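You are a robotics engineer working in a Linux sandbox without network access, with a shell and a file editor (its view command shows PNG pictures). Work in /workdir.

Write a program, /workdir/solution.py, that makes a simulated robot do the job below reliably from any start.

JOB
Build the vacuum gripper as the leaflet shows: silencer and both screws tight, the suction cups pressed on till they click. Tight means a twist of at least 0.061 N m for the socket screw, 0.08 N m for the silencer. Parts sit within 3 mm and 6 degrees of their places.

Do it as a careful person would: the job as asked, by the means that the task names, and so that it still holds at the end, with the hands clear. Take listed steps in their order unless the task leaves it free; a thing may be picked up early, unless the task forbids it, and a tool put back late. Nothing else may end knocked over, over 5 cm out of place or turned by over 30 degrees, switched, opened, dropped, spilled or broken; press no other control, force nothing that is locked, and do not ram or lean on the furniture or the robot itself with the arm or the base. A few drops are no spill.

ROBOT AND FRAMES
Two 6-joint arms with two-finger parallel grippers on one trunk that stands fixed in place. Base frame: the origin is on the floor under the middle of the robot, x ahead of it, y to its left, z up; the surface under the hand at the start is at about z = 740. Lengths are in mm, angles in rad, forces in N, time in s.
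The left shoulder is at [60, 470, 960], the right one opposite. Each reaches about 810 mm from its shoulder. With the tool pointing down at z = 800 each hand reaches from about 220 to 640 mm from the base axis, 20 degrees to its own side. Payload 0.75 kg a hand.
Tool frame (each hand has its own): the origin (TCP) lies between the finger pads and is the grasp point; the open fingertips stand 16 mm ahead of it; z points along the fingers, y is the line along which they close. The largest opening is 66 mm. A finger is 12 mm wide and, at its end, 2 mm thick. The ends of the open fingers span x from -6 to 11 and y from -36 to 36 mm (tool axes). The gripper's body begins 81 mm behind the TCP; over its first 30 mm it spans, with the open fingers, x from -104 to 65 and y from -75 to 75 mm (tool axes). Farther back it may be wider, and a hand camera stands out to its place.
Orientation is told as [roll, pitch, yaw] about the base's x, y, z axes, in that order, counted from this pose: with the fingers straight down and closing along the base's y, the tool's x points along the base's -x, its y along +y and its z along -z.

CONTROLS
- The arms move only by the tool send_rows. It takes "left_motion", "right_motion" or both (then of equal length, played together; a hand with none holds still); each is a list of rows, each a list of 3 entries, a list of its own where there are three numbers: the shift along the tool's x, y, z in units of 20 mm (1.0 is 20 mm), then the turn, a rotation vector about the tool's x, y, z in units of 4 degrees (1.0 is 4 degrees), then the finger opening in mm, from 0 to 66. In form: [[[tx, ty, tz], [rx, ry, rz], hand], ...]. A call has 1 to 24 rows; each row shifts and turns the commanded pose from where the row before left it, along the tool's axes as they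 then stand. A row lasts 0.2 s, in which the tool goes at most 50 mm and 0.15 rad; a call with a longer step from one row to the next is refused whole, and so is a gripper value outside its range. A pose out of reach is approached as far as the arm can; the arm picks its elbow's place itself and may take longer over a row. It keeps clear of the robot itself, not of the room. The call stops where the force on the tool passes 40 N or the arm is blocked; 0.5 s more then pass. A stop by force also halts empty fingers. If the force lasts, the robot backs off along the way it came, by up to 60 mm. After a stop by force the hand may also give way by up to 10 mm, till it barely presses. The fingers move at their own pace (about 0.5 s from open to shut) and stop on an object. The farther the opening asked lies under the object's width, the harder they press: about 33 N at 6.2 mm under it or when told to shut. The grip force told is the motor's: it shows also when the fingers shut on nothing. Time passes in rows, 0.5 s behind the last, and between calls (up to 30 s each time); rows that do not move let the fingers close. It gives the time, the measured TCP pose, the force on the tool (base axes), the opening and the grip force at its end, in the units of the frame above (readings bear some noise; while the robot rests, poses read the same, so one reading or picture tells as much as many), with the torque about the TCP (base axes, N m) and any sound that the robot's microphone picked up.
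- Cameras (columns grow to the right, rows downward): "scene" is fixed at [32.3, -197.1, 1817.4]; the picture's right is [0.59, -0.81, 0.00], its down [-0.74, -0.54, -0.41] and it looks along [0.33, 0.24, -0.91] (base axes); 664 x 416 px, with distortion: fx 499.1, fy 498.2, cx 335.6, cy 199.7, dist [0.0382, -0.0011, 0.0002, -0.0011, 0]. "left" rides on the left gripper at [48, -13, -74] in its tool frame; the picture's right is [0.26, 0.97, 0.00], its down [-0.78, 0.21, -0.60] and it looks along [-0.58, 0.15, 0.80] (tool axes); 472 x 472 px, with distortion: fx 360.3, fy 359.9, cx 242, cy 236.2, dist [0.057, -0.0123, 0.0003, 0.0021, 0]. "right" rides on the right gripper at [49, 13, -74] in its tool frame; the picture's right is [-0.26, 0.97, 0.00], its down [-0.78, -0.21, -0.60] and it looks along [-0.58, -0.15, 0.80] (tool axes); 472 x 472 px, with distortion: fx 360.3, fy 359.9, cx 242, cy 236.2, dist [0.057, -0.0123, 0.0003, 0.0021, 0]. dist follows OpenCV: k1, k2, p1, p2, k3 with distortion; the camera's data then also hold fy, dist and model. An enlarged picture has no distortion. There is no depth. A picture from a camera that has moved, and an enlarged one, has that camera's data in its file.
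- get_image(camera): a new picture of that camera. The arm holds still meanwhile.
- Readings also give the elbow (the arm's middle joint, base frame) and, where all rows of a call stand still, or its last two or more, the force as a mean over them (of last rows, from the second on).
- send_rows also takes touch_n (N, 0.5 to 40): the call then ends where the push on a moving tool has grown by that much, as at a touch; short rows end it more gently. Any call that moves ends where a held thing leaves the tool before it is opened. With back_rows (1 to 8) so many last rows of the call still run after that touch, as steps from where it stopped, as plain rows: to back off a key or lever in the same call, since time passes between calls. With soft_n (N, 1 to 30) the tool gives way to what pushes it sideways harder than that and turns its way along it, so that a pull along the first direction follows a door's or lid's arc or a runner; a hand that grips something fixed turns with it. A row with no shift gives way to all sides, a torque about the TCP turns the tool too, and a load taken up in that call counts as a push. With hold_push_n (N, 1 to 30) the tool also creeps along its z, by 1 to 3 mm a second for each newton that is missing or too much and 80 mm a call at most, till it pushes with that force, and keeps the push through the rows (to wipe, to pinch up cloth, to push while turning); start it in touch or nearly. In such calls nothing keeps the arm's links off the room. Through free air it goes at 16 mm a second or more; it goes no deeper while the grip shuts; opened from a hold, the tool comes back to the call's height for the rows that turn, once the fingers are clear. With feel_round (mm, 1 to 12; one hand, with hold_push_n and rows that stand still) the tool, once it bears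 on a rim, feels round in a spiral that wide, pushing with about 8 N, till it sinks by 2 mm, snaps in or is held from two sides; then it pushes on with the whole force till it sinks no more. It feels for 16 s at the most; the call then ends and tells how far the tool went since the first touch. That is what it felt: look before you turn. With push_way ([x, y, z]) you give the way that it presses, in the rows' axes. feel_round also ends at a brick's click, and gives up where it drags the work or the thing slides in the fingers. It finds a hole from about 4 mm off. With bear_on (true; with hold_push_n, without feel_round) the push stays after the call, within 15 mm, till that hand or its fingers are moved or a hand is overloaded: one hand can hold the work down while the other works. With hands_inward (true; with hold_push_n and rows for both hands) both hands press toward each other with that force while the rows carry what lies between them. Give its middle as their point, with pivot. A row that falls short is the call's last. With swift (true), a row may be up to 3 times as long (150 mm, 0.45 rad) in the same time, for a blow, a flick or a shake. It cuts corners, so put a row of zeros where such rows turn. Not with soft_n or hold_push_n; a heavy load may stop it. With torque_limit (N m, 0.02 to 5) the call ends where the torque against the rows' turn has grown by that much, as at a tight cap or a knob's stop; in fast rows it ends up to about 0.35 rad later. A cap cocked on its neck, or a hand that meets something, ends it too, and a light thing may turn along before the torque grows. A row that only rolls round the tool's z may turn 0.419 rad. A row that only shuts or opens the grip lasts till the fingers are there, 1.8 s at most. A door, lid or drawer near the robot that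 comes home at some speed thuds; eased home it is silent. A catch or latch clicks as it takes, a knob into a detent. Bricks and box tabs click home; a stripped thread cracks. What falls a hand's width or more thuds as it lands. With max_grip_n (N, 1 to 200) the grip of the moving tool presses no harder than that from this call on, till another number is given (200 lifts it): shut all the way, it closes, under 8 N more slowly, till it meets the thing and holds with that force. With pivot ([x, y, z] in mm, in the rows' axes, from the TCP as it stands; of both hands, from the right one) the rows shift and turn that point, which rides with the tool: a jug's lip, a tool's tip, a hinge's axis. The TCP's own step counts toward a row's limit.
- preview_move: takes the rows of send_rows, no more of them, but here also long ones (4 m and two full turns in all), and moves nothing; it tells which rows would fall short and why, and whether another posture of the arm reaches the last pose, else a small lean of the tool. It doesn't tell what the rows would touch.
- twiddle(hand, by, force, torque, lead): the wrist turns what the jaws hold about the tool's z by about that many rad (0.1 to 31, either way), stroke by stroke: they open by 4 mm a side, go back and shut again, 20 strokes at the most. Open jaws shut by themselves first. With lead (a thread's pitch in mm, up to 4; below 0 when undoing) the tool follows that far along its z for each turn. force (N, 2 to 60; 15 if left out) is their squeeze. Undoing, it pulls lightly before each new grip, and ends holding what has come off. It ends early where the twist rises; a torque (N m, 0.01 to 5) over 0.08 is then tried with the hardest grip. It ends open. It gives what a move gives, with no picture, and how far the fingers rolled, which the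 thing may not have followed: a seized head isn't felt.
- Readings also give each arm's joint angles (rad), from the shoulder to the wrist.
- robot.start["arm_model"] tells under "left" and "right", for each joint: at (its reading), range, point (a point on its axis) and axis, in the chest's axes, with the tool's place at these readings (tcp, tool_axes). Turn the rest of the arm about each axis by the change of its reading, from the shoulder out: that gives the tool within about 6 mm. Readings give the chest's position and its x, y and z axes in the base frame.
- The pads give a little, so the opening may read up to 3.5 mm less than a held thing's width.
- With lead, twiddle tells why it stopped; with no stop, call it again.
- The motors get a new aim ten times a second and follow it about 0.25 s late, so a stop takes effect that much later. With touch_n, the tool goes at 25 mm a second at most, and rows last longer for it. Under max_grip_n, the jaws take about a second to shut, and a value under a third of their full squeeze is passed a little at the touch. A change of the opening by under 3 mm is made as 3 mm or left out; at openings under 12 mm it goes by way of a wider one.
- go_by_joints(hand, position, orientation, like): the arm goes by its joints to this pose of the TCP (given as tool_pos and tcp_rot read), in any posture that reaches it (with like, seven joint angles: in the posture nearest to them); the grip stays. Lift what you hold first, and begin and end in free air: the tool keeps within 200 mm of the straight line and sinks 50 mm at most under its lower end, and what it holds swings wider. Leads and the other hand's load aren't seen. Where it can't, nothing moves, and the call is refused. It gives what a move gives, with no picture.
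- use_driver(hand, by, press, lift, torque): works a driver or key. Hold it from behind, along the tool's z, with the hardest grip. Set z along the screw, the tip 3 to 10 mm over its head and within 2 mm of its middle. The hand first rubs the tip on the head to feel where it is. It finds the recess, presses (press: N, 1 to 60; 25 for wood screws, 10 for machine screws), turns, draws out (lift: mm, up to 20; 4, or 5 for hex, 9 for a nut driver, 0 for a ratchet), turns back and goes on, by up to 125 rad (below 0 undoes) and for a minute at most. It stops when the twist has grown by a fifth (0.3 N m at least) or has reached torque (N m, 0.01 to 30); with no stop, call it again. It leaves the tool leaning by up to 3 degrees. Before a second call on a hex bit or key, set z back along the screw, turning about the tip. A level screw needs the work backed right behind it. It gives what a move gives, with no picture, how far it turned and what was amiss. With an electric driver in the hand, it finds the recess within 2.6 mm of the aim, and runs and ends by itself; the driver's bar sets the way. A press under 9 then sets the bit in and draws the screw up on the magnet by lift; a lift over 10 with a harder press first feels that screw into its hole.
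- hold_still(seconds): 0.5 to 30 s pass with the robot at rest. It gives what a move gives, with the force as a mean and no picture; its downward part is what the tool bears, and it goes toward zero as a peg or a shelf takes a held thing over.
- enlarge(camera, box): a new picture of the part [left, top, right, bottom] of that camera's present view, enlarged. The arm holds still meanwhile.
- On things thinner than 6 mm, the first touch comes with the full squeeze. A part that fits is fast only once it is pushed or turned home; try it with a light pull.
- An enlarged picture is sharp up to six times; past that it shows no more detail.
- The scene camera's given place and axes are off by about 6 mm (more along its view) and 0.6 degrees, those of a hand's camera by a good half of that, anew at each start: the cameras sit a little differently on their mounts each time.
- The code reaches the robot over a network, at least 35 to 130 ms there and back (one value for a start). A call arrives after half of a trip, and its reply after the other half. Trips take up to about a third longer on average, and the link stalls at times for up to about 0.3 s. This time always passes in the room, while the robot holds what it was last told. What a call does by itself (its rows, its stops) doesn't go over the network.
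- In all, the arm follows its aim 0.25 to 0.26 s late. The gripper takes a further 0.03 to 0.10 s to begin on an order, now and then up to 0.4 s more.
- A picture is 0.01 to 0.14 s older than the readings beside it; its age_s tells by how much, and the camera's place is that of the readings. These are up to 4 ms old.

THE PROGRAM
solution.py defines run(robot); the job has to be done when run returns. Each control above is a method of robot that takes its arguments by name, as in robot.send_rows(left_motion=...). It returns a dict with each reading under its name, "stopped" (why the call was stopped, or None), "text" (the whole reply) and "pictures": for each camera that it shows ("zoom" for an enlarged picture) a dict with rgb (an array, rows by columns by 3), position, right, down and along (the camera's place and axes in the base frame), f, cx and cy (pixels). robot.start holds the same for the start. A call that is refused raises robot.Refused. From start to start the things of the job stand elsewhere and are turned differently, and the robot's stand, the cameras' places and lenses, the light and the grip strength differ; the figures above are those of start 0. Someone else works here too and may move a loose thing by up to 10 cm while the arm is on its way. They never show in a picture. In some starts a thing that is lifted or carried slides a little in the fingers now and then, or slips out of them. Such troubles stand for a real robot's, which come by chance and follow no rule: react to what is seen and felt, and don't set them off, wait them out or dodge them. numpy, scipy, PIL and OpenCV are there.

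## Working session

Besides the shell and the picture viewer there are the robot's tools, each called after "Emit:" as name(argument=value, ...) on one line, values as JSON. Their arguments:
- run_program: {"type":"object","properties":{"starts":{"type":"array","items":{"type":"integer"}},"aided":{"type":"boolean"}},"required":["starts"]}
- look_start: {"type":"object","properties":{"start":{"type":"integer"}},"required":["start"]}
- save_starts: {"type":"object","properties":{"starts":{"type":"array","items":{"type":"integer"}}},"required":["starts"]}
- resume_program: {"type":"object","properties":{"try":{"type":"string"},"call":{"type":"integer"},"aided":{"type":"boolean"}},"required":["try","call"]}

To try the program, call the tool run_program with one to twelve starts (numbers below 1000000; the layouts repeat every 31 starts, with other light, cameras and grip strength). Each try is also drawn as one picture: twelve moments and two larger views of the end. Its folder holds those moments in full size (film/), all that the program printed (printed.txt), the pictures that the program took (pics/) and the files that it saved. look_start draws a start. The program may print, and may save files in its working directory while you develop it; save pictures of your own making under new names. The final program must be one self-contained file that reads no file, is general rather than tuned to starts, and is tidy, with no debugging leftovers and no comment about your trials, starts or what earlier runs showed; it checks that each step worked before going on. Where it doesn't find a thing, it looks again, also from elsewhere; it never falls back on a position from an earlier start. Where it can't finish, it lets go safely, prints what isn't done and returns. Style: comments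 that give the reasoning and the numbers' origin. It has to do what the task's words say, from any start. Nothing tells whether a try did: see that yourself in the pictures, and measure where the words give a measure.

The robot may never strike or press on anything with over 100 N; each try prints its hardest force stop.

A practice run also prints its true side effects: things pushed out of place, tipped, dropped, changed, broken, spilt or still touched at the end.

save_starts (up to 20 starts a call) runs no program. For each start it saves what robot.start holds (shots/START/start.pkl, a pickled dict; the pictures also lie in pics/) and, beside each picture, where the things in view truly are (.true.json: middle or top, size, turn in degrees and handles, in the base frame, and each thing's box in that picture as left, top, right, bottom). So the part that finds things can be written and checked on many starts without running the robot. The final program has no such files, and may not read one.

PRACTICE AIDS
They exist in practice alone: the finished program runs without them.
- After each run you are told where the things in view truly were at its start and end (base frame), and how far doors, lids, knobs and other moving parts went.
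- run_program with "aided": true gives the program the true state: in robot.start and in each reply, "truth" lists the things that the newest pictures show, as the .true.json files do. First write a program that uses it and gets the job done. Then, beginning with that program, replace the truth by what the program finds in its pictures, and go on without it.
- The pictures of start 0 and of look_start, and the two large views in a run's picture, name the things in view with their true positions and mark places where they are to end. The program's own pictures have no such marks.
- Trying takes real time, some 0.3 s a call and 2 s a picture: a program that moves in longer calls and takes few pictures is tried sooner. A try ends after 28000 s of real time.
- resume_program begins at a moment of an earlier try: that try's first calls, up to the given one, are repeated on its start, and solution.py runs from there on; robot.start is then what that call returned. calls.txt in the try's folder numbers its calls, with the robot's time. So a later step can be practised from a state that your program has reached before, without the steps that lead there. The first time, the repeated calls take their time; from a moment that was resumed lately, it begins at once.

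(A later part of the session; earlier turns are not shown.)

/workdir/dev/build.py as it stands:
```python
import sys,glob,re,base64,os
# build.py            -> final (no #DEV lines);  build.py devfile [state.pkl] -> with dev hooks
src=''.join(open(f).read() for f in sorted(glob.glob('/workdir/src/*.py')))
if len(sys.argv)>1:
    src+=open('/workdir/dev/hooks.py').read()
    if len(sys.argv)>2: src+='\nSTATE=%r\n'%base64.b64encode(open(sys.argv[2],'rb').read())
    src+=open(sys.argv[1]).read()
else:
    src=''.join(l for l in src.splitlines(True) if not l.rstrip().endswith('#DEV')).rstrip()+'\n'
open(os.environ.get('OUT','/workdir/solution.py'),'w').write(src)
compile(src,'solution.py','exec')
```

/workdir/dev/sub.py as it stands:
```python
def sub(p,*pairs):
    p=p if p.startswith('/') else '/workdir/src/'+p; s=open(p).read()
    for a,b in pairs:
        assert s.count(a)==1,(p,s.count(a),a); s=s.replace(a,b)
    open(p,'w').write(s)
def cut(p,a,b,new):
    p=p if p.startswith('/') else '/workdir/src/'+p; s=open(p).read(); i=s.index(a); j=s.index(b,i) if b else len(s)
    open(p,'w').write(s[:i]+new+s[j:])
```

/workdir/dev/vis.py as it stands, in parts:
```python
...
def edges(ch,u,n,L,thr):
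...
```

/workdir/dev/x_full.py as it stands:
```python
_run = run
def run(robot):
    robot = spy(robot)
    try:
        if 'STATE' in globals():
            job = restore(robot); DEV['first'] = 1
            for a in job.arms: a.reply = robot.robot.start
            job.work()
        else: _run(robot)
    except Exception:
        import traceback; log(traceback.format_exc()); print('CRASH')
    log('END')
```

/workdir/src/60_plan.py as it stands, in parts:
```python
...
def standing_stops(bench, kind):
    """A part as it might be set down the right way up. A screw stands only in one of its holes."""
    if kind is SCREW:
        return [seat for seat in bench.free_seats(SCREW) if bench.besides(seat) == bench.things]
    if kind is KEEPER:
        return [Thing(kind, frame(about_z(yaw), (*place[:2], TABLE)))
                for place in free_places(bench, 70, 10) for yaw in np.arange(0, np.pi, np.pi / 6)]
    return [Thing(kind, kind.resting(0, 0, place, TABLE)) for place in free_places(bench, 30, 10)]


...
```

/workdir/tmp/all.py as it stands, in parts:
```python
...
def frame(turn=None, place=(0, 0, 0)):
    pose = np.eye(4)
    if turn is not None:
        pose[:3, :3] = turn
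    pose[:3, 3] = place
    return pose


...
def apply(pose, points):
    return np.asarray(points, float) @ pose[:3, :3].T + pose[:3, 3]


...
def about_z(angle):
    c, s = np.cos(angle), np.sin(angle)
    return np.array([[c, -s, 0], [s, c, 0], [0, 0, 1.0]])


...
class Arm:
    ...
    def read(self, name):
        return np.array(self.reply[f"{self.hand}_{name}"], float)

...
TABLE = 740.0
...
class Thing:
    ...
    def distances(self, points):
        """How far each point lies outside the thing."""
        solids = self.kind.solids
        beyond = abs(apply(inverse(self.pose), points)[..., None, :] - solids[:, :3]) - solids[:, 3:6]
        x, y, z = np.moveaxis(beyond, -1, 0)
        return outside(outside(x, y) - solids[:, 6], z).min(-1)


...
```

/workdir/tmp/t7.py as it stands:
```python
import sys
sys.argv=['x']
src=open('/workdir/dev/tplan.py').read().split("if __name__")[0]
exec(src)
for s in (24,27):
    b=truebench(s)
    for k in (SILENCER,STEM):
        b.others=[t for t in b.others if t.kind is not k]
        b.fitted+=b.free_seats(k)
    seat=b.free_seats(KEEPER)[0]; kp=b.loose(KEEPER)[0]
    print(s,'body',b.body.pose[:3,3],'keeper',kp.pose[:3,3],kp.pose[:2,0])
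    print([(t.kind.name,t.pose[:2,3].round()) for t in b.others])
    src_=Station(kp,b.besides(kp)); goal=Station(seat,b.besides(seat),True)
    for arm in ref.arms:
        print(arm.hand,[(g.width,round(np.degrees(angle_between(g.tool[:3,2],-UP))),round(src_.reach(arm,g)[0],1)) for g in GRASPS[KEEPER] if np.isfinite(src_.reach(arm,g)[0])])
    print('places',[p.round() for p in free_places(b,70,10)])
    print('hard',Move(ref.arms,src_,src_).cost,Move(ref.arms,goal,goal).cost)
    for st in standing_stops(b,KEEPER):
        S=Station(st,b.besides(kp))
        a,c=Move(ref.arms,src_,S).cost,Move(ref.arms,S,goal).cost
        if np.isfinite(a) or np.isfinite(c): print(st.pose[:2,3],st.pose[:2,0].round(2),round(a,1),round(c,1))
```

```bash
cd /workdir && python3 - <<'EOF'
exec(open('/workdir/dev/sub.py').read())
sub('src/60_plan.py',
('''        return [Thing(kind, frame(about_z(yaw), (*place[:2], TABLE)))
                for place in free_places(bench, 70, 10) for yaw in np.arange(0, np.pi, np.pi / 6)]
''','''        poses = [frame(about_z(yaw), (*place[:2], TABLE))
                 for place in free_places(bench, 50, 10) for yaw in np.arange(0, np.pi, np.pi / 6)]
        return [Thing(kind, pose) for pose in poses
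                if all(thing.distances(apply(pose, kind.edges[:, 0])).min() > 12 for thing in bench.things)]
'''))
EOF
cat dev/off.py | head -20; OMP_NUM_THREADS=1 python3 tmp/t7.py 2>&1 | cut -c1-400 | grep -v " inf" | head -50
```

```text
# offline helpers: exec the sources with hooks, load saved views
import sys,glob,os,types
_src=''.join(open(f).read() for f in sorted(glob.glob('/workdir/src/*.py')))+open('/workdir/dev/hooks.py').read()
open('/workdir/tmp/all.py','w').write(_src)
exec(compile(_src,'/workdir/tmp/all.py','exec'))
DEV['save']=False
def loadview(run,n,arm=None):
    d=pickle.load(open(glob.glob('/workdir/runs/%s/v%03d.pkl'%(run,n))[0],'rb'))
    a=Arm.__new__(Arm) if arm is None else arm
    if arm is None: a.hand=d['hand'];a.offsets=d['offsets'];a.mount=d['mount'];a.given_mount=d['given'];a.white_balance=d['wb']
    v=View.__new__(View); v.arm=a; v.reading=d['reading']; v.opening=d['opening']; v.raw=d['raw']; v.f=d['f']; v.centre=d['centre']
    v.size=np.array(v.raw.shape[1::-1]); v.n=n
    v.fingers=v.filled([v.pixels(apply(inverse(a.mount),finger_corners(v.opening,s))) for s in (1,-1)])
    return v
def show(ims,cols,scale=1,name='m'):
    ims=[(getattr(i,'im',None) if getattr(i,'im',None) is not None else i.raw[:,:,::-1]) if isinstance(i,View) else i for i in ims]
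    ims=[cv2.resize(np.ascontiguousarray(i),None,fx=scale,fy=scale,interpolation=cv2.INTER_CUBIC if scale>1 else cv2.INTER_AREA) for i in ims]
    H=max(i.shape[0] for i in ims);W=max(i.shape[1] for i in ims);n=(len(ims)+cols-1)//cols
    m=np.zeros((H*n,W*cols,3),np.uint8)
    for k,i in enumerate(ims): m[k//cols*H:k//cols*H+i.shape[0],k%cols*W:k%cols*W+i.shape[1]]=i if i.ndim==3 else i[...,None]
24 body [ 550.  -150.   801.5] keeper [603.  64. 752.] [ 0.02 -1.  ]
[('leaflet', array([757., -81.])), ('keeper', array([603.,  64.])), ('keeper rest', array([603.,  64.])), ('suction cup', array([ 452., -186.])), ('suction cup', array([ 505., -278.])), ('suction cup', array([ 374., -341.])), ('suction cup', array([ 447., -311.])), ('stem board', array([465., 120.])), ('silencer block', array([ 425., -250.])), ('peg board', array([ 465., -410.]))]
left [(26, 48, np.float64(2.1)), (26, 40, np.float64(1.2)), (26, 32, np.float64(0.9)), (26, 24, np.float64(1.0)), (26, 16, np.float64(1.9)), (26, 16, np.float64(2.0)), (26, 24, np.float64(0.9)), (26, 32, np.float64(0.8)), (26, 40, np.float64(1.1)), (26, 48, np.float64(1.7))]
right []
places [array([ 650., -300.,  744.]), array([590., 220., 744.]), array([ 610., -360.,  744.]), array([650., 220., 744.]), array([ 670., -360.,  744.]), array([570., 280., 744.]), array([ 610., -420.,  744.]), array([710., 200., 744.]), array([430., 320., 744.]), array([490., 320., 744.])]
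hard 3.5820793289316963 2.0432608182496295
27 body [ 550.  -150.   801.5] keeper [623.  18. 752.] [-0.14 -0.99]
[('leaflet', array([757., -81.])), ('keeper', array([623.,  18.])), ('keeper rest', array([623.,  18.])), ('suction cup', array([ 668., -415.])), ('suction cup', array([ 575., -292.])), ('suction cup', array([ 403., -529.])), ('suction cup', array([ 494., -521.])), ('stem board', array([481., 101.])), ('silencer block', array([ 425., -250.])), ('peg board', array([ 465., -410.]))]
left [(26, 40, np.float64(1.5)), (26, 32, np.float64(1.7)), (26, 32, np.float64(1.7)), (26, 40, np.float64(1.2)), (26, 48, np.float64(1.8))]
right []
places [array([610., 180., 744.]), array([670., 160., 744.]), array([590., 240., 744.]), array([650., 220., 744.]), array([550., 280., 744.]), array([430., 300., 744.]), array([490., 300., 744.]), array([710., 200., 744.]), array([630., 280., 744.]), array([690., 260., 744.])]
hard 4.390338990721803 2.0432608182496295Traceback (most recent call last):
  File "<stdin>", line 2, in <module>
  File "<string>", line 2, in sub
FileNotFoundError: [Errno 2] No such file or directory: '/workdir/src/src/60_plan.py'
```

```bash
cd /workdir && python3 - <<'EOF'
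exec(open('/workdir/dev/sub.py').read())
sub('60_plan.py',
('''        return [Thing(kind, frame(about_z(yaw), (*place[:2], TABLE)))
                for place in free_places(bench, 70, 10) for yaw in np.arange(0, np.pi, np.pi / 6)]
''','''        poses = [frame(about_z(yaw), (*place[:2], TABLE))
                 for place in free_places(bench, 50, 10) for yaw in np.arange(0, np.pi, np.pi / 6)]
        return [Thing(kind, pose) for pose in poses
                if all(thing.distances(apply(pose, kind.edges[:, 0])).min() > 12 for thing in bench.things)]
'''))
EOF
OMP_NUM_THREADS=1 python3 tmp/t7.py 2>&1 | cut -c1-400 | grep -v " inf" | grep -v "^left\|leaflet" | head -50
```

```text
24 body [ 550.  -150.   801.5] keeper [603.  64. 752.] [ 0.02 -1.  ]
right []
places [array([ 650., -300.,  744.]), array([590., 220., 744.]), array([ 610., -360.,  744.]), array([650., 220., 744.]), array([ 670., -360.,  744.]), array([570., 280., 744.]), array([ 610., -420.,  744.]), array([710., 200., 744.]), array([430., 320., 744.]), array([490., 320., 744.])]
hard 3.5820793289316963 2.0432608182496295
[430. -80.] [1. 0.] 6.3 3.0
[430. -80.] [0.87 0.5 ] 5.1 2.9
[430. -80.] [0.5  0.87] 5.3 2.9
[430. -80.] [0. 1.] 5.0 3.7
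27 body [ 550.  -150.   801.5] keeper [623.  18. 752.] [-0.14 -0.99]
right []
places [array([610., 180., 744.]), array([670., 160., 744.]), array([590., 240., 744.]), array([650., 220., 744.]), array([550., 280., 744.]), array([430., 300., 744.]), array([490., 300., 744.]), array([710., 200., 744.]), array([630., 280., 744.]), array([690., 260., 744.])]
hard 4.390338990721803 2.0432608182496295
[430. -80.] [1. 0.] 6.5 3.0
[430. -80.] [0.5  0.87] 7.1 2.9
[430. -80.] [0. 1.] 5.6 3.7
```

```bash
cd /workdir && grep -n "cap" dev/hooks.py && sed -i "s/cap=1400/cap=2000/; s/'cap': *1400/'cap':2000/" dev/hooks.py && grep -n "cap" dev/hooks.py | head -3 && python3 dev/build.py dev/x_full.py; python3 dev/names.py; timeout 500 python3 dev/fake.py '027_start4/ck_j_57.pkl' 2>&1 | tail -5 | cut -c1-200
```

```text
33:            if DEV['t'] and DEV['t'] - DEV.setdefault('t0', DEV['t']) > DEV.get('cap', 1400): raise RuntimeError('time cap')
33:            if DEV['t'] and DEV['t'] - DEV.setdefault('t0', DEV['t']) > DEV.get('cap', 1400): raise RuntimeError('time cap')
undefined STATE in restore
unused: ['time']
unknown attrs: ['BytesIO', 'Pickler', 'SPREAD', 'Unpickler', '__dict__', '__module__', 'b64decode', 'decompress', 'enlarge', 'format_exc', 'getvalue', 'send_rows', 'stdout', 'write']
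unused attrs: ['__getattr__', 'persistent_id', 'persistent_load', 'reducer_override']
[1021 1462s v238] TROUBLE no suction cup is to be seen
[1075 1529s v264] TROUBLE no suction cup is to be seen
[1129 1596s v290] TROUBLE no suction cup is to be seen
[1183 1662s v316] TROUBLE no suction cup is to be seen
done 1662.399999999998 1183
```

```bash
cd /workdir && cat dev/hooks.py
```

```text
import pickle, time, base64, sys, io
np.set_printoptions(precision=2, suppress=True, linewidth=170)
DEV = dict(n=0, calls=0, t=0, save=True, log=None)
def log(*a):
    if DEV['log'] is None: DEV['log'] = open('log.txt', 'w') if DEV['save'] else sys.stdout
    print('[%d %.0fs v%d]' % (DEV['calls'], DEV['t'], DEV['n']), *a, file=DEV['log'], flush=True)
def trace_view(v):
    DEV['n'] += 1; v.n = DEV['n']
    if DEV['save']:
        pickle.dump(dict(raw=v.raw, f=v.f, centre=v.centre, reading=v.reading, opening=v.opening, hand=v.arm.hand, offsets=v.arm.offsets, mount=v.arm.mount, given=v.arm.given_mount, wb=v.arm.white_balance, truth=DEV['spy'].truth, held=v.arm.held and (v.arm.held.kind.name, v.arm.held.pose)), open('v%03d.pkl' % v.n, 'wb'))
def trace_fit(fit, sights, outline):
    for view, plane, hidden, pose in sights(fit.x):
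        im = getattr(view, 'im', None)
        if im is None:
            im = view.im = view.raw[:, :, ::-1].copy()
        px, _ = outline_in(view, outline(pose), pose); ok = view.shows(px, hidden)
        for p, o in zip(px, ok):
            if o: cv2.circle(im, (int(p[0]*8), int(p[1]*8)), 6, (255, 0, 255), -1, cv2.LINE_AA, 3)
        cv2.imwrite(('' if DEV['save'] else '/workdir/tmp/') + 'o%03d.jpg' % view.n, im, [1, 95])
def trace_send(a):
    if DEV['save']:
        with open('sends.pkl', 'ab') as f: pickle.dump((DEV['calls'], a.hand, backward(a.hand, a.aim), a.reading, a.way, a.read('contact_force'), a.read('ft_torque'), a.opening), f)
def trace_calibration(c):
    m = c.misses(c.x)[24:]
    log('calib body', c.body[:2, 3], 'yaw %.2f' % np.degrees(c.x[2]), 'n', len(c.sightings), 'rms %.2f' % np.sqrt((m**2).mean()), 'tips', m[6*len(c.sightings):])
    for a in c.arms: log('   ', a.hand, np.degrees(a.offsets), a.mount[:3, 3] - a.given_mount[:3, 3])
class Spy:
    def __init__(s, robot): s.robot = robot; s.start = robot.start; s.Refused = robot.Refused; s.truth = robot.start.get('truth'); s.verbose = False
    def __getattr__(s, name):
        f = getattr(s.robot, name)
        def g(**kw):
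            DEV['calls'] += 1
            if DEV['t'] and DEV['t'] - DEV.setdefault('t0', DEV['t']) > DEV.get('cap', 1400): raise RuntimeError('time cap')
            r = f(**kw); DEV['t'] = r.get('time', DEV['t'])
            if r.get('truth'):
                s.truth = r['truth']; DEV['T'] = DEV.get('T', []) + [t for t in s.truth if not any(u['centre'] == t['centre'] for u in DEV.get('T', []))]
            if 'time' in r:
                h = kw.get('hand') or ('left' if 'left_motion' in kw else 'right')
                extra = {k: v for k, v in r.items() if not k.startswith(('left_', 'right_', 'chest')) and k not in ('text', 'time', 'truth', 'pictures') and 'joints allow' not in k and v}
                opts = {k: v for k, v in kw.items() if 'motion' not in k}
                if s.verbose or extra or name != 'send_rows':
                    log('  >', name[:7], h[0], len(kw.get(h + '_motion', [])), opts or '', r[h + '_tool_pos'], 'F', r[h + '_contact_force'], 'Tz', r[h + '_ft_torque'][2], 'w', r[h + '_grip_width'], r[h + '_gripper_force'], extra or '')
            return r
        return g
    def true(s, name, near=None):
        L = [t for t in s.truth or [] if t['name'] == name]
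        if near is not None: L.sort(key=lambda t: length(np.array(t['centre'])[:2] - near[:2]))
        return L
class _P(pickle.Pickler):
    def persistent_id(s, o): return 'robot' if isinstance(o, Spy) else o.name if isinstance(o, Kind) else None
    def reducer_override(s, o):
        if isinstance(o, type) and globals().get(o.__name__) is o and o.__module__ == __name__: return getattr, (DEV['spy'], 'cls_' + o.__name__)
        return NotImplemented
def checkpoint(obj, name):
    b = io.BytesIO(); _P(b).dump((obj, DEV['calls'], DEV['n'], {h: {k: v for k, v in p.items()} for h, p in DEV['spy'].start['pictures'].items() if h != 'scene'}))
    import zlib; open('ck_%s_%d.pkl' % (name, DEV['calls']), 'wb').write(zlib.compress(b.getvalue())); log('checkpoint', name)
def spy(robot):
    s = DEV['spy'] = Spy(robot)
    for k, v in list(globals().items()):
        if isinstance(v, type): s.__dict__['cls_' + k] = v
    s.start = dict(s.start)
    s.start['pictures'] = {h: dict(p, rgb=np.zeros_like(p['rgb']) if h != 'scene' else p['rgb']) for h, p in s.start['pictures'].items()}
    return s
def restore(s, data=None):
    import zlib
    u = pickle.Unpickler(io.BytesIO(zlib.decompress(data or base64.b64decode(STATE)))); u.persistent_load = lambda n: s if n == 'robot' else next(k for k in list(globals().values()) + BOARDS if isinstance(k, Kind) and k.name == n)
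    obj, DEV['calls'], DEV['n'], s.start['pictures'] = u.load()
    return obj
def trace_move(m, cost, seats):
    h = m.arm.hand; tl = lambda T: '%.0f/%.0f' % (np.degrees(np.arccos(-T[2, 2])), stretch(h, T))
    log('MOVE', m.part.kind.name, h, m.part.middle.round(), '->', m.goal.middle.round(), '' if m.goal in seats else 'RELAY', 'w', m.grasp.width, 'cost %.1f' % cost, 'pick', tl(m.pick), backward(h, m.pick)[3:].round(1), 'put', tl(m.put), backward(h, m.put)[3:].round(1))
TN = {'stem': 'brass stem', 'screw': 'socket screw'}
def true_of(kind, near):
    L = DEV['spy'].true(TN.get(kind.name, kind.name), near)
    return L and '%s t%s y%s' % (np.array(L[0]['centre']), L[0]['tilt'], L[0]['yaw'])
def trace_hold(arm, view, fit, hold):
    m = Thing(arm.held.kind, view.tool @ hold).middle; d = hold @ inverse(arm.held.pose)
    log('hold', (hold - arm.held.pose)[:3, 3].round(1), '%.0fdeg' % np.degrees(turn_vector(d[:3, :3])[1]), fit.count, '%.2f' % fit.share, m.round(1), true_of(arm.held.kind, m))
def trace_hover(arm, mouth):
    spot = arm.held.pose[:3, 3] if arm.held else UP * TIP
    log('hover', apply(arm.pose, spot) - apply(mouth, spot))
def trace_stroke(t, part, turned, twists, idle):
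    arm = t.arm; see = DEV['spy'].truth and (twists is None or len(twists) > 1 or DEV.get('see'))
    if see: arm.look(apply(arm.pose, (3, 0, 14)), 15)
    log('  stroke %.1f' % turned, twists if twists is None else twists - idle, 'idle %.3f' % (idle or 0), 'w', arm.opening, (apply(arm.pose, UP * TIP) - apply(t.pose(t.angle), UP * TIP)).round(1), true_of(part.kind, part.middle) if see else '')
def trace_step(job):
    if not DEV.get('first'): DEV['first'] = 1; pickle.dump((DEV.get('T'), list(range(1, DEV['n'] + 1))), open('truth.pkl', 'wb'))
    checkpoint(job, 'j')
```

```bash
cd /workdir && sed -i "s/DEV.get('cap', 1400)/DEV.get('cap', 1900)/" dev/hooks.py && python3 dev/build.py dev/x_full.py
```

```text
(no output)
```

Emit:
run_program(starts=[1,2,4,5,7,9,10,11,14,21,27,28], aided=true)

```text
start 1: the program ran to its end; ended at 991 s after 720 calls; force stops 0; side effects: none; picture: runs/028_start1/film.png
truly, at the start (base frame, mm): brass stem middle [494.0, 261.0, 766.0], turned 103.0 degrees; brass stem middle [533.0, 536.0, 766.0], turned 165.0 degrees; brass stem middle [425.0, 511.0, 766.0], turned 40.0 degrees; brass stem middle [483.0, 26.0, 766.0], turned -23.0 degrees; keeper middle [533.0, 421.0, 756.0], turned -112.0 degrees; suction cup middle [551.0, 156.0, 754.0], turned -138.0 degrees; suction cup middle [341.0, -254.0, 754.0], turned 85.0 degrees; suction cup middle [567.0, -81.0, 754.0], turned -72.0 degrees; suction cup middle [269.0, -121.0, 754.0], turned 173.0 degrees; socket screw middle [475.0, -109.0, 763.0], turned -93.0 degrees; socket screw middle [474.0, -142.0, 763.0], turned -93.0 degrees; silencer middle [587.0, 300.0, 761.0], turned 116.0 degrees; hex driver middle [471.0, -193.0, 807.0], turned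 -93.0 degrees; screw block middle [473.0, -154.0, 755.0], turned -93.0 degrees; peg board middle [360.0, -110.0, 747.0], turned -90.0 degrees; silencer block middle [320.0, 50.0, 747.0], turned -90.0 degrees
truly, at the end (base frame, mm): brass stem middle [479.0, 202.0, 812.0], turned 136.0 degrees; brass stem middle [411.0, 98.0, 812.0], turned 103.0 degrees; brass stem middle [411.0, 202.0, 812.0], turned -5.0 degrees; brass stem middle [479.0, 98.0, 812.0], turned -45.0 degrees; keeper middle [445.0, 151.0, 809.0], turned 90.0 degrees; suction cup middle [411.0, 202.0, 844.0], turned -172.0 degrees; suction cup middle [479.0, 98.0, 844.0], turned -106.0 degrees; suction cup middle [411.0, 98.0, 844.0], turned -27.0 degrees; suction cup middle [479.0, 202.0, 844.0], turned -155.0 degrees; silencer middle [445.0, 38.0, 806.0], turned 94.0 degrees; stem board middle [360.0, 420.0, 751.0], turned -90.0 degrees; hex driver middle [470.0, -192.0, 807.0], turned -93.0 degrees; keeper rest middle [533.0, 421.0, 746.0], turned -111.0 degrees; screw block middle [473.0, -154.0, 755.0], turned -93.0 degrees; peg board middle [360.0, -110.0, 747.0], turned -90.0 degrees

start 2: the program ran to its end; ended at 404 s after 272 calls; force stops 1, the hardest at 43 N; side effects: none; picture: runs/028_start2/film.png
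truly, at the start (base frame, mm): brass stem middle [581.0, 167.0, 766.0], turned -52.0 degrees; brass stem middle [522.0, -65.0, 766.0], turned -84.0 degrees; brass stem middle [498.0, 29.0, 766.0], turned -151.0 degrees; brass stem middle [580.0, 242.0, 766.0], turned 120.0 degrees; keeper middle [466.0, 175.0, 756.0], turned -92.0 degrees; suction cup middle [488.0, -226.0, 754.0], turned 52.0 degrees; suction cup middle [320.0, -115.0, 754.0], turned 47.0 degrees; suction cup middle [470.0, -287.0, 754.0], turned -162.0 degrees; suction cup middle [366.0, -489.0, 754.0], turned -111.0 degrees; socket screw middle [542.0, -363.0, 763.0], turned -87.0 degrees; socket screw middle [544.0, -396.0, 763.0], turned -87.0 degrees; silencer middle [356.0, -47.0, 761.0], turned -150.0 degrees; stem board middle [360.0, 170.0, 751.0], turned -90.0 degrees; keeper rest middle [466.0, 175.0, 746.0], turned -92.0 degrees; silencer block middle [320.0, -200.0, 747.0], turned -90.0 degrees; peg board middle [360.0, -360.0, 747.0], turned -90.0 degrees
truly, at the end (base frame, mm): brass stem middle [411.0, -48.0, 812.0], turned -88.0 degrees; brass stem middle [522.0, -65.0, 766.0], turned -84.0 degrees; brass stem middle [479.0, -152.0, 812.0], turned -126.0 degrees; brass stem middle [479.0, -48.0, 812.0], turned 131.0 degrees; keeper middle [466.0, 175.0, 756.0], turned -92.0 degrees; suction cup middle [488.0, -226.0, 754.0], turned 52.0 degrees; suction cup middle [320.0, -115.0, 754.0], turned 47.0 degrees; suction cup middle [470.0, -287.0, 754.0], turned -162.0 degrees; suction cup middle [366.0, -489.0, 754.0], turned -111.0 degrees; silencer middle [445.0, -212.0, 806.0], turned -145.0 degrees; leaflet middle [752.0, -86.0, 873.0], turned -78.0 degrees; keeper rest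 middle [466.0, 175.0, 746.0], turned -92.0 degrees; silencer block middle [320.0, -200.0, 747.0], turned -90.0 degrees; stem board middle [360.0, 170.0, 751.0], turned -90.0 degrees; peg board middle [360.0, -360.0, 747.0], turned -90.0 degrees; screw block middle [544.0, -408.0, 755.0], turned -87.0 degrees
CRASH

start 4: the program ran to its end; ended at 1903 s after 1202 calls; force stops 0; side effects: none; picture: runs/028_start4/film.png
truly, at the start (base frame, mm): brass stem middle [569.0, 348.0, 766.0], turned -65.0 degrees; brass stem middle [484.0, -165.0, 766.0], turned 175.0 degrees; brass stem middle [419.0, 61.0, 766.0], turned -138.0 degrees; brass stem middle [402.0, -60.0, 766.0], turned -165.0 degrees; keeper middle [659.0, 106.0, 756.0], turned -106.0 degrees; suction cup middle [374.0, -227.0, 754.0], turned -108.0 degrees; suction cup middle [553.0, -212.0, 754.0], turned -6.0 degrees; suction cup middle [622.0, -205.0, 754.0], turned 44.0 degrees; suction cup middle [652.0, -89.0, 754.0], turned -69.0 degrees; socket screw middle [605.0, -332.0, 763.0], turned -73.0 degrees; socket screw middle [614.0, -364.0, 763.0], turned -73.0 degrees; silencer middle [482.0, -423.0, 761.0], turned 113.0 degrees; silencer block middle [420.0, -150.0, 747.0], turned -90.0 degrees; peg board middle [460.0, -310.0, 747.0], turned -90.0 degrees; stem board middle [460.0, 220.0, 751.0], turned -90.0 degrees; hex driver middle [628.0, -412.0, 807.0], turned -73.0 degrees
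truly, at the end (base frame, mm): brass stem middle [579.0, 2.0, 812.0], turned -11.0 degrees; brass stem middle [511.0, -102.0, 812.0], turned 171.0 degrees; brass stem middle [511.0, 2.0, 812.0], turned -168.0 degrees; brass stem middle [579.0, -102.0, 812.0], turned -145.0 degrees; keeper middle [544.0, -50.0, 809.0], turned -90.0 degrees; suction cup middle [579.0, -102.0, 844.0], turned 85.0 degrees; suction cup middle [511.0, -102.0, 844.0], turned -40.0 degrees; suction cup middle [511.0, 2.0, 844.0], turned 34.0 degrees; suction cup middle [652.0, -89.0, 754.0], turned -69.0 degrees; socket screw middle [545.0, -74.0, 799.0], turned -37.0 degrees; silencer middle [545.0, -162.0, 806.0], turned 158.0 degrees; peg board middle [460.0, -310.0, 747.0], turned -90.0 degrees; hex driver middle [628.0, -412.0, 807.0], turned -73.0 degrees; stem board middle [460.0, 220.0, 751.0], turned -90.0 degrees; screw block middle [618.0, -375.0, 755.0], turned -73.0 degrees; silencer block middle [420.0, -150.0, 747.0], turned -90.0 degrees
CRASH

start 5: the program ran to its end; ended at 943 s after 610 calls; force stops 0; side effects: none; picture: runs/028_start5/film.png
truly, at the start (base frame, mm): brass stem middle [277.0, 254.0, 766.0], turned 144.0 degrees; brass stem middle [636.0, 436.0, 766.0], turned -34.0 degrees; brass stem middle [331.0, 163.0, 766.0], turned -125.0 degrees; brass stem middle [325.0, 253.0, 748.0], turned -8.0 degrees; keeper middle [473.0, 384.0, 756.0], turned -75.0 degrees; suction cup middle [325.0, -14.0, 754.0], turned -172.0 degrees; suction cup middle [493.0, 247.0, 754.0], turned -30.0 degrees; suction cup middle [377.0, 223.0, 754.0], turned 15.0 degrees; suction cup middle [532.0, 21.0, 754.0], turned 175.0 degrees; socket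 screw middle [477.0, -84.0, 763.0], turned -91.0 degrees; socket screw middle [476.0, -117.0, 763.0], turned -91.0 degrees; silencer middle [550.0, -87.0, 761.0], turned 115.0 degrees; silencer block middle [320.0, 50.0, 747.0], turned -90.0 degrees; hex driver middle [474.0, -168.0, 807.0], turned -91.0 degrees; peg board middle [360.0, -110.0, 747.0], turned -90.0 degrees; stem board middle [324.0, 409.0, 751.0], turned -97.0 degrees
truly, at the end (base frame, mm): brass stem middle [277.0, 254.0, 766.0], turned 144.0 degrees; brass stem middle [636.0, 436.0, 766.0], turned -34.0 degrees; brass stem middle [331.0, 163.0, 766.0], turned -125.0 degrees; brass stem middle [325.0, 253.0, 748.0], turned -8.0 degrees; keeper middle [473.0, 384.0, 756.0], turned -75.0 degrees; suction cup middle [325.0, -14.0, 754.0], turned -172.0 degrees; suction cup middle [493.0, 247.0, 754.0], turned -30.0 degrees; suction cup middle [377.0, 223.0, 754.0], turned 15.0 degrees; suction cup middle [532.0, 21.0, 754.0], turned 175.0 degrees; socket screw middle [477.0, -84.0, 763.0], turned -91.0 degrees; socket screw middle [476.0, -117.0, 763.0], turned -91.0 degrees; silencer middle [435.0, 53.0, 801.0], turned 22.0 degrees; stem board middle [324.0, 409.0, 751.0], turned -97.0 degrees; keeper rest middle [473.0, 384.0, 746.0], turned -75.0 degrees; hex driver middle [474.0, -168.0, 807.0], turned -91.0 degrees; screw block middle [476.0, -129.0, 755.0], turned -91.0 degrees

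start 7: the program ran to its end; ended at 1052 s after 745 calls; force stops 0; side effects: none; picture: runs/028_start7/film.png
truly, at the start (base frame, mm): brass stem middle [406.0, 204.0, 766.0], turned 146.0 degrees; brass stem middle [308.0, 151.0, 766.0], turned -34.0 degrees; brass stem middle [383.0, 252.0, 766.0], turned -97.0 degrees; brass stem middle [417.0, -51.0, 766.0], turned 141.0 degrees; keeper middle [410.0, 347.0, 756.0], turned -93.0 degrees; suction cup middle [302.0, -312.0, 754.0], turned 27.0 degrees; suction cup middle [542.0, -212.0, 754.0], turned 44.0 degrees; suction cup middle [239.0, -240.0, 754.0], turned 14.0 degrees; suction cup middle [297.0, -212.0, 762.0], turned 15.0 degrees; socket screw middle [445.0, -131.0, 763.0], turned -104.0 degrees; socket screw middle [437.0, -163.0, 763.0], turned -104.0 degrees; silencer middle [498.0, 21.0, 761.0], turned 57.0 degrees; hex driver middle [424.0, -212.0, 807.0], turned -104.0 degrees; peg board middle [297.0, -159.0, 747.0], turned -91.0 degrees; screw block middle [434.0, -175.0, 755.0], turned -104.0 degrees; silencer block middle [270.0, 0.0, 747.0], turned -90.0 degrees
truly, at the end (base frame, mm): brass stem middle [429.0, 48.0, 812.0], turned -179.0 degrees; brass stem middle [361.0, 152.0, 812.0], turned -79.0 degrees; brass stem middle [429.0, 152.0, 812.0], turned -107.0 degrees; brass stem middle [361.0, 48.0, 812.0], turned 111.0 degrees; keeper middle [395.0, 99.0, 809.0], turned -90.0 degrees; suction cup middle [361.0, 152.0, 844.0], turned -64.0 degrees; suction cup middle [361.0, 48.0, 844.0], turned 67.0 degrees; suction cup middle [429.0, 48.0, 844.0], turned 170.0 degrees; suction cup middle [429.0, 152.0, 844.0], turned 164.0 degrees; socket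 screw middle [395.0, 124.0, 799.0], turned -104.0 degrees; silencer middle [395.0, -12.0, 806.0], turned -27.0 degrees; stem board middle [310.0, 370.0, 751.0], turned -90.0 degrees; hex driver middle [425.0, -211.0, 807.0], turned -104.0 degrees; keeper rest middle [410.0, 347.0, 746.0], turned -93.0 degrees; screw block middle [434.0, -175.0, 755.0], turned -104.0 degrees; peg board middle [298.0, -160.0, 747.0], turned -91.0 degrees

start 9: the program ran to its end; ended at 1435 s after 918 calls; force stops 0; side effects: none; picture: runs/028_start9/film.png
truly, at the start (base frame, mm): brass stem middle [496.0, 312.0, 766.0], turned -133.0 degrees; brass stem middle [386.0, 398.0, 766.0], turned 113.0 degrees; brass stem middle [565.0, 271.0, 766.0], turned 80.0 degrees; brass stem middle [452.0, 82.0, 766.0], turned -20.0 degrees; keeper middle [557.0, 144.0, 756.0], turned -75.0 degrees; suction cup middle [352.0, -29.0, 754.0], turned 99.0 degrees; suction cup middle [386.0, 25.0, 754.0], turned 24.0 degrees; suction cup middle [491.0, -157.0, 754.0], turned -32.0 degrees; suction cup middle [563.0, -143.0, 754.0], turned 52.0 degrees; socket screw middle [543.0, -251.0, 763.0], turned -85.0 degrees; socket screw middle [546.0, -283.0, 763.0], turned -85.0 degrees; silencer middle [638.0, -18.0, 761.0], turned -140.0 degrees; silencer block middle [370.0, -100.0, 747.0], turned -90.0 degrees; peg board middle [410.0, -260.0, 747.0], turned -90.0 degrees; hex driver middle [550.0, -334.0, 807.0], turned -85.0 degrees; screw block middle [547.0, -295.0, 755.0], turned -85.0 degrees
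truly, at the end (base frame, mm): brass stem middle [461.0, 52.0, 812.0], turned -151.0 degrees; brass stem middle [529.0, -52.0, 812.0], turned -130.0 degrees; brass stem middle [461.0, -52.0, 812.0], turned -6.0 degrees; brass stem middle [529.0, 52.0, 812.0], turned 11.0 degrees; keeper middle [494.0, 0.0, 809.0], turned -90.0 degrees; suction cup middle [529.0, 52.0, 844.0], turned 87.0 degrees; suction cup middle [461.0, 52.0, 844.0], turned 23.0 degrees; suction cup middle [461.0, -52.0, 844.0], turned -54.0 degrees; suction cup middle [529.0, -52.0, 844.0], turned 40.0 degrees; socket screw middle [495.0, -24.0, 799.0], turned -54.0 degrees; silencer middle [495.0, -112.0, 806.0], turned 139.0 degrees; stem board middle [410.0, 270.0, 751.0], turned -90.0 degrees; peg board middle [410.0, -260.0, 747.0], turned -90.0 degrees; screw block middle [547.0, -295.0, 755.0], turned -85.0 degrees

start 10: the program ran to its end; ended at 1034 s after 741 calls; force stops 0; side effects: none; picture: runs/028_start10/film.png
truly, at the start (base frame, mm): brass stem middle [420.0, 288.0, 766.0], turned 176.0 degrees; brass stem middle [348.0, -17.0, 766.0], turned 26.0 degrees; brass stem middle [283.0, 333.0, 766.0], turned -126.0 degrees; keeper middle [409.0, 168.0, 756.0], turned -86.0 degrees; suction cup middle [290.0, -497.0, 754.0], turned -98.0 degrees; suction cup middle [339.0, -208.0, 754.0], turned -8.0 degrees; suction cup middle [414.0, -497.0, 754.0], turned -27.0 degrees; suction cup middle [504.0, -219.0, 754.0], turned -18.0 degrees; silencer middle [427.0, -188.0, 761.0], turned -134.0 degrees; stem board middle [310.0, 170.0, 751.0], turned -90.0 degrees; keeper rest middle [409.0, 168.0, 746.0], turned -86.0 degrees; silencer block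 middle [270.0, -200.0, 747.0], turned -90.0 degrees; peg board middle [310.0, -360.0, 747.0], turned -90.0 degrees; hex driver middle [510.0, -427.0, 807.0], turned -75.0 degrees; screw block middle [501.0, -390.0, 755.0], turned -75.0 degrees
truly, at the end (base frame, mm): brass stem middle [361.0, -48.0, 812.0], turned 82.0 degrees; brass stem middle [361.0, -153.0, 812.0], turned 146.0 degrees; brass stem middle [429.0, -152.0, 812.0], turned -42.0 degrees; brass stem middle [429.0, -48.0, 812.0], turned 19.0 degrees; keeper middle [395.0, -101.0, 809.0], turned 90.0 degrees; suction cup middle [429.0, -48.0, 844.0], turned -9.0 degrees; suction cup middle [361.0, -48.0, 844.0], turned 29.0 degrees; suction cup middle [361.0, -153.0, 844.0], turned -62.0 degrees; socket screw middle [395.0, -124.0, 799.0], turned -59.0 degrees; silencer middle [395.0, -212.0, 806.0], turned -70.0 degrees; hex driver middle [511.0, -427.0, 807.0], turned -76.0 degrees; peg board middle [310.0, -360.0, 747.0], turned -90.0 degrees; screw block middle [501.0, -390.0, 755.0], turned -76.0 degrees; silencer block middle [270.0, -200.0, 747.0], turned -90.0 degrees; stem board middle [310.0, 170.0, 751.0], turned -90.0 degrees; keeper rest middle [409.0, 170.0, 746.0], turned -86.0 degrees

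start 11: the program ran to its end; ended at 989 s after 696 calls; force stops 0; side effects: none; picture: runs/028_start11/film.png
truly, at the start (base frame, mm): brass stem middle [503.0, 165.0, 766.0], turned -134.0 degrees; brass stem middle [258.0, 222.0, 766.0], turned 97.0 degrees; brass stem middle [435.0, 291.0, 766.0], turned 99.0 degrees; keeper middle [418.0, 136.0, 756.0], turned -85.0 degrees; suction cup middle [265.0, -101.0, 754.0], turned 78.0 degrees; suction cup middle [310.0, -492.0, 754.0], turned -105.0 degrees; suction cup middle [336.0, -276.0, 754.0], turned -152.0 degrees; suction cup middle [408.0, -432.0, 755.0], turned 82.0 degrees; socket screw middle [470.0, -368.0, 763.0], turned -71.0 degrees; socket screw middle [480.0, -399.0, 763.0], turned -71.0 degrees; silencer middle [352.0, -1.0, 761.0], turned -172.0 degrees; keeper rest middle [418.0, 136.0, 746.0], turned -85.0 degrees; stem board middle [310.0, 170.0, 751.0], turned -90.0 degrees; hex driver middle [496.0, -447.0, 807.0], turned -71.0 degrees; leaflet middle [656.0, 29.0, 873.0], turned -83.0 degrees; silencer block middle [270.0, -200.0, 747.0], turned -90.0 degrees
truly, at the end (base frame, mm): brass stem middle [361.0, -48.0, 812.0], turned -154.0 degrees; brass stem middle [429.0, -48.0, 812.0], turned -147.0 degrees; brass stem middle [429.0, -152.0, 812.0], turned 79.0 degrees; brass stem middle [361.0, -152.0, 812.0], turned -124.0 degrees; keeper middle [395.0, -101.0, 809.0], turned -90.0 degrees; suction cup middle [361.0, -152.0, 844.0], turned 125.0 degrees; suction cup middle [429.0, -152.0, 844.0], turned -59.0 degrees; suction cup middle [361.0, -48.0, 844.0], turned -131.0 degrees; suction cup middle [429.0, -48.0, 844.0], turned 3.0 degrees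; socket screw middle [395.0, -124.0, 799.0], turned 10.0 degrees; silencer middle [395.0, -212.0, 806.0], turned 120.0 degrees; hex driver middle [496.0, -446.0, 807.0], turned -72.0 degrees; peg board middle [330.0, -389.0, 747.0], turned -94.0 degrees; screw block middle [484.0, -410.0, 755.0], turned -71.0 degrees; silencer block middle [270.0, -200.0, 747.0], turned -90.0 degrees; stem board middle [310.0, 170.0, 751.0], turned -90.0 degrees

start 14: the program ran to its end; ended at 1116 s after 828 calls; force stops 0; side effects: none; picture: runs/028_start14/film.png
truly, at the start (base frame, mm): brass stem middle [605.0, 190.0, 766.0], turned -6.0 degrees; brass stem middle [437.0, -20.0, 766.0], turned 1.0 degrees; brass stem middle [356.0, 26.0, 766.0], turned -161.0 degrees; brass stem middle [487.0, 269.0, 766.0], turned 108.0 degrees; keeper middle [555.0, 81.0, 756.0], turned -71.0 degrees; suction cup middle [466.0, -477.0, 754.0], turned 59.0 degrees; suction cup middle [577.0, -252.0, 754.0], turned 81.0 degrees; suction cup middle [445.0, -342.0, 762.0], turned 170.0 degrees; suction cup middle [603.0, -75.0, 754.0], turned -97.0 degrees; silencer middle [617.0, -136.0, 761.0], turned -36.0 degrees; stem board middle [410.0, 170.0, 751.0], turned -90.0 degrees; keeper rest middle [555.0, 81.0, 746.0], turned -71.0 degrees; silencer block middle [370.0, -200.0, 747.0], turned -90.0 degrees
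truly, at the end (base frame, mm): brass stem middle [461.0, -48.0, 812.0], turned -8.0 degrees; brass stem middle [529.0, -152.0, 812.0], turned 47.0 degrees; brass stem middle [461.0, -152.0, 812.0], turned 172.0 degrees; brass stem middle [529.0, -48.0, 812.0], turned -175.0 degrees; keeper middle [495.0, -101.0, 809.0], turned -90.0 degrees; suction cup middle [461.0, -152.0, 844.0], turned 103.0 degrees; suction cup middle [461.0, -48.0, 844.0], turned 105.0 degrees; suction cup middle [529.0, -152.0, 844.0], turned 136.0 degrees; suction cup middle [529.0, -48.0, 844.0], turned -131.0 degrees; socket screw middle [495.0, -124.0, 799.0], turned -134.0 degrees; silencer middle [495.0, -212.0, 806.0], turned -33.0 degrees; hex driver middle [594.0, -431.0, 807.0], turned -123.0 degrees; peg board middle [436.0, -328.0, 747.0], turned -97.0 degrees; silencer block middle [370.0, -200.0, 747.0], turned -90.0 degrees; screw block middle [615.0, -399.0, 755.0], turned -124.0 degrees; stem board middle [410.0, 170.0, 751.0], turned -90.0 degrees

start 21: the program ran to its end; ended at 1002 s after 717 calls; force stops 0; side effects: none; picture: runs/028_start21/film.png
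truly, at the start (base frame, mm): brass stem middle [309.0, 49.0, 766.0], turned -115.0 degrees; brass stem middle [418.0, 189.0, 748.0], turned 44.0 degrees; brass stem middle [557.0, 28.0, 766.0], turned -158.0 degrees; brass stem middle [271.0, 288.0, 766.0], turned 96.0 degrees; keeper middle [458.0, 206.0, 756.0], turned -84.0 degrees; suction cup middle [316.0, -39.0, 754.0], turned -42.0 degrees; suction cup middle [644.0, -236.0, 754.0], turned -93.0 degrees; suction cup middle [513.0, -213.0, 762.0], turned 78.0 degrees; suction cup middle [372.0, -358.0, 754.0], turned 163.0 degrees; socket screw middle [490.0, -314.0, 763.0], turned -90.0 degrees; silencer middle [391.0, 67.0, 761.0], turned -67.0 degrees; stem board middle [338.0, 241.0, 751.0], turned -95.0 degrees; silencer block middle [320.0, -150.0, 747.0], turned -90.0 degrees; peg board middle [454.0, -192.0, 747.0], turned -75.0 degrees; leaflet middle [724.0, 53.0, 873.0], turned -100.0 degrees; hex driver middle [488.0, -398.0, 807.0], turned -90.0 degrees
truly, at the end (base frame, mm): brass stem middle [479.0, -102.0, 812.0], turned -141.0 degrees; brass stem middle [411.0, -102.0, 812.0], turned 145.0 degrees; brass stem middle [479.0, 2.0, 812.0], turned 174.0 degrees; keeper middle [446.0, -50.0, 809.0], turned 90.0 degrees; suction cup middle [411.0, 2.0, 844.0], turned -29.0 degrees; suction cup middle [479.0, 2.0, 844.0], turned -70.0 degrees; suction cup middle [479.0, -102.0, 844.0], turned 90.0 degrees; suction cup middle [411.0, -102.0, 844.0], turned -174.0 degrees; socket screw middle [445.0, -74.0, 799.0], turned -68.0 degrees; silencer middle [445.0, -162.0, 806.0], turned 24.0 degrees; hex driver middle [489.0, -397.0, 807.0], turned -90.0 degrees; screw block middle [489.0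, -359.0, 755.0], turned -90.0 degrees; stem board middle [338.0, 241.0, 751.0], turned -95.0 degrees; keeper rest middle [459.0, 206.0, 746.0], turned -85.0 degrees; peg board middle [453.0, -191.0, 747.0], turned -74.0 degrees; silencer block middle [320.0, -150.0, 747.0], turned -90.0 degrees

start 27: the program ran to its end; ended at 1176 s after 864 calls; force stops 0; side effects: none; picture: runs/028_start27/film.png
truly, at the start (base frame, mm): brass stem middle [362.0, 125.0, 766.0], turned -2.0 degrees; brass stem middle [513.0, 242.0, 766.0], turned 171.0 degrees; brass stem middle [446.0, -143.0, 766.0], turned -127.0 degrees; brass stem middle [561.0, 196.0, 748.0], turned 92.0 degrees; keeper middle [618.0, 18.0, 756.0], turned -98.0 degrees; suction cup middle [663.0, -415.0, 754.0], turned 136.0 degrees; suction cup middle [570.0, -292.0, 754.0], turned 40.0 degrees; suction cup middle [398.0, -529.0, 754.0], turned 75.0 degrees; suction cup middle [489.0, -521.0, 754.0], turned -170.0 degrees; socket screw middle [589.0, -399.0, 763.0], turned -93.0 degrees; socket screw middle [587.0, -432.0, 763.0], turned -93.0 degrees; silencer middle [679.0, -161.0, 761.0], turned 87.0 degrees; stem board middle [476.0, 101.0, 751.0], turned -90.0 degrees; silencer block middle [420.0, -250.0, 747.0], turned -90.0 degrees; keeper rest middle [618.0, 18.0, 746.0], turned -98.0 degrees; peg board middle [460.0, -410.0, 747.0], turned -90.0 degrees
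truly, at the end (base frame, mm): brass stem middle [579.0, -98.0, 812.0], turned -57.0 degrees; brass stem middle [511.0, -98.0, 812.0], turned -146.0 degrees; brass stem middle [511.0, -202.0, 812.0], turned -141.0 degrees; brass stem middle [579.0, -202.0, 812.0], turned 10.0 degrees; keeper middle [545.0, -151.0, 809.0], turned -90.0 degrees; suction cup middle [579.0, -202.0, 844.0], turned 158.0 degrees; suction cup middle [511.0, -98.0, 844.0], turned -39.0 degrees; suction cup middle [579.0, -98.0, 844.0], turned -28.0 degrees; suction cup middle [511.0, -202.0, 844.0], turned -114.0 degrees; socket screw middle [545.0, -174.0, 799.0], turned -133.0 degrees; silencer middle [545.0, -262.0, 806.0], turned 129.0 degrees; hex driver middle [585.0, -482.0, 807.0], turned -93.0 degrees; peg board middle [460.0, -410.0, 747.0], turned -90.0 degrees; silencer block middle [420.0, -250.0, 747.0], turned -90.0 degrees; screw block middle [587.0, -444.0, 755.0], turned -93.0 degrees

start 28: the program ran to its end; ended at 1904 s after 1278 calls; force stops 1, the hardest at 51 N; side effects: vg cup3 on the floor; picture: runs/028_start28/film.png
truly, at the start (base frame, mm): brass stem middle [456.0, 339.0, 766.0], turned -179.0 degrees; brass stem middle [529.0, 157.0, 766.0], turned -177.0 degrees; brass stem middle [360.0, 175.0, 766.0], turned -1.0 degrees; brass stem middle [341.0, 359.0, 766.0], turned 140.0 degrees; keeper middle [545.0, 300.0, 756.0], turned -81.0 degrees; suction cup middle [602.0, -123.0, 754.0], turned -51.0 degrees; suction cup middle [359.0, 117.0, 754.0], turned -124.0 degrees; suction cup middle [511.0, -103.0, 754.0], turned 37.0 degrees; suction cup middle [355.0, -182.0, 762.0], turned 65.0 degrees; socket screw middle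 [559.0, -195.0, 763.0], turned -92.0 degrees; socket screw middle [558.0, -228.0, 763.0], turned -92.0 degrees; silencer middle [588.0, 52.0, 761.0], turned 76.0 degrees; silencer block middle [370.0, -50.0, 747.0], turned -90.0 degrees; peg board middle [396.0, -199.0, 747.0], turned -106.0 degrees; hex driver middle [555.0, -279.0, 807.0], turned -92.0 degrees; stem board middle [410.0, 320.0, 751.0], turned -90.0 degrees
truly, at the end (base frame, mm): brass stem middle [461.0, 102.0, 812.0], turned 133.0 degrees; brass stem middle [461.0, -2.0, 812.0], turned -160.0 degrees; brass stem middle [529.0, 102.0, 812.0], turned -49.0 degrees; brass stem middle [529.0, -2.0, 812.0], turned -54.0 degrees; keeper middle [495.0, 50.0, 809.0], turned -90.0 degrees; suction cup middle [529.0, -2.0, 844.0], turned -63.0 degrees; suction cup middle [529.0, 102.0, 844.0], turned -159.0 degrees; suction cup middle [461.0, -2.0, 844.0], turned 1.0 degrees; socket screw middle [495.0, 74.0, 799.0], turned -38.0 degrees; socket screw middle [495.0, 26.0, 799.0], turned -65.0 degrees; silencer middle [495.0, -62.0, 806.0], turned 68.0 degrees; silencer block middle [370.0, -50.0, 747.0], turned -90.0 degrees; peg board middle [395.0, -198.0, 747.0], turned -106.0 degrees; stem board middle [410.0, 320.0, 751.0], turned -90.0 degrees; keeper rest middle [547.0, 300.0, 746.0], turned -81.0 degrees; hex driver middle [556.0, -278.0, 807.0], turned -92.0 degrees
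CRASH
```

```bash
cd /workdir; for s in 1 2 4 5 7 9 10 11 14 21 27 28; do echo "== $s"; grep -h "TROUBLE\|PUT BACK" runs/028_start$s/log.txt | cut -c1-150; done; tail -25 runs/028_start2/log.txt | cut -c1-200
```

```text
== 1
== 2
[271 403s v54] TROUBLE the hand did not get to the stem
== 4
[902 1455s v95] TROUBLE there is no way to bring a suction cup to its place
[959 1536s v121] TROUBLE there is no way to bring a suction cup to its place
[1013 1616s v147] TROUBLE there is no way to bring a suction cup to its place
[1067 1696s v173] TROUBLE there is no way to bring a suction cup to its place
[1121 1777s v199] TROUBLE there is no way to bring a suction cup to its place
[1175 1858s v225] TROUBLE there is no way to bring a suction cup to its place
== 5
[140 199s v36] TROUBLE the silencer does not get tight
[175 236s v40] TROUBLE the silencer is not in its hole
[232 312s v66] TROUBLE no silencer is to be seen
[286 410s v92] TROUBLE no silencer is to be seen
[340 500s v118] TROUBLE there is no way to bring a silencer to its place
[394 586s v144] TROUBLE no silencer is to be seen
[448 670s v170] TROUBLE no silencer is to be seen
[502 757s v196] TROUBLE no silencer is to be seen
[556 852s v222] TROUBLE no silencer is to be seen
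[610 943s v248] TROUBLE no silencer is to be seen
== 7
[578 805s v79] TROUBLE the hand did not get to the suction cup
== 9
== 10
[270 410s v57] TROUBLE stopped in row 4 (left hand): the held thing left the tool; the commanded pose is now the measured one
== 11
== 14
[656 863s v78] TROUBLE the hand did not get to the suction cup
== 21
== 27
[240 365s v50] TROUBLE stopped in row 6 (left hand): the held thing left the tool; the commanded pose is now the measured one
== 28
[71 121s v28] TROUBLE the hand did not get to the silencer
[143 238s v56] TROUBLE the hand did not get to the silencer
[954 1452s v154] PUT BACK stopped in row 7 (right hand): the force on the tool passed its limit at 51 N (the readings are from after the stop); the co
[957 1456s v155] TROUBLE stopped in row 4 (right hand): the arm was blocked; the commanded pose is now the measured one
[1014 1528s v181] TROUBLE no suction cup is to be seen
[1068 1604s v207] TROUBLE no suction cup is to be seen
[1122 1681s v233] TROUBLE no suction cup is to be seen
[1176 1757s v259] TROUBLE no suction cup is to be seen
[1230 1834s v285] TROUBLE no suction cup is to be seen

Traceback (most recent call last):
  File "solution.py", line 2161, in run
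    else: _run(robot)
          ~~~~^^^^^^^
  File "solution.py", line 2062, in run
    job.work()
    ~~~~~~~~^^
  File "solution.py", line 2055, in work
    self.back_off()
    ~~~~~~~~~~~~~^^
  File "solution.py", line 2037, in back_off
    arm.set_grip(max(arm.grip, min(arm.opening + 14, OPEN)))
    ~~~~~~~~~~~~^^^^^^^^^^^^^^^^^^^^^^^^^^^^^^^^^^^^^^^^^^^^
  File "solution.py", line 358, in set_grip
    self.send([self.aim])
    ~~~~~~~~~^^^^^^^^^^^^
  File "solution.py", line 255, in send
    self.play(rows)
    ~~~~~~~~~^^^^^^
  File "solution.py", line 267, in play
    raise Stopped(self.reply["stopped"])
<run_path>.Stopped: stopped in row 1 (right hand): the force on the tool passed its limit at 43 N (the readings are from after the stop); the commanded pose is now the measured one

[272 404s v54] END
```

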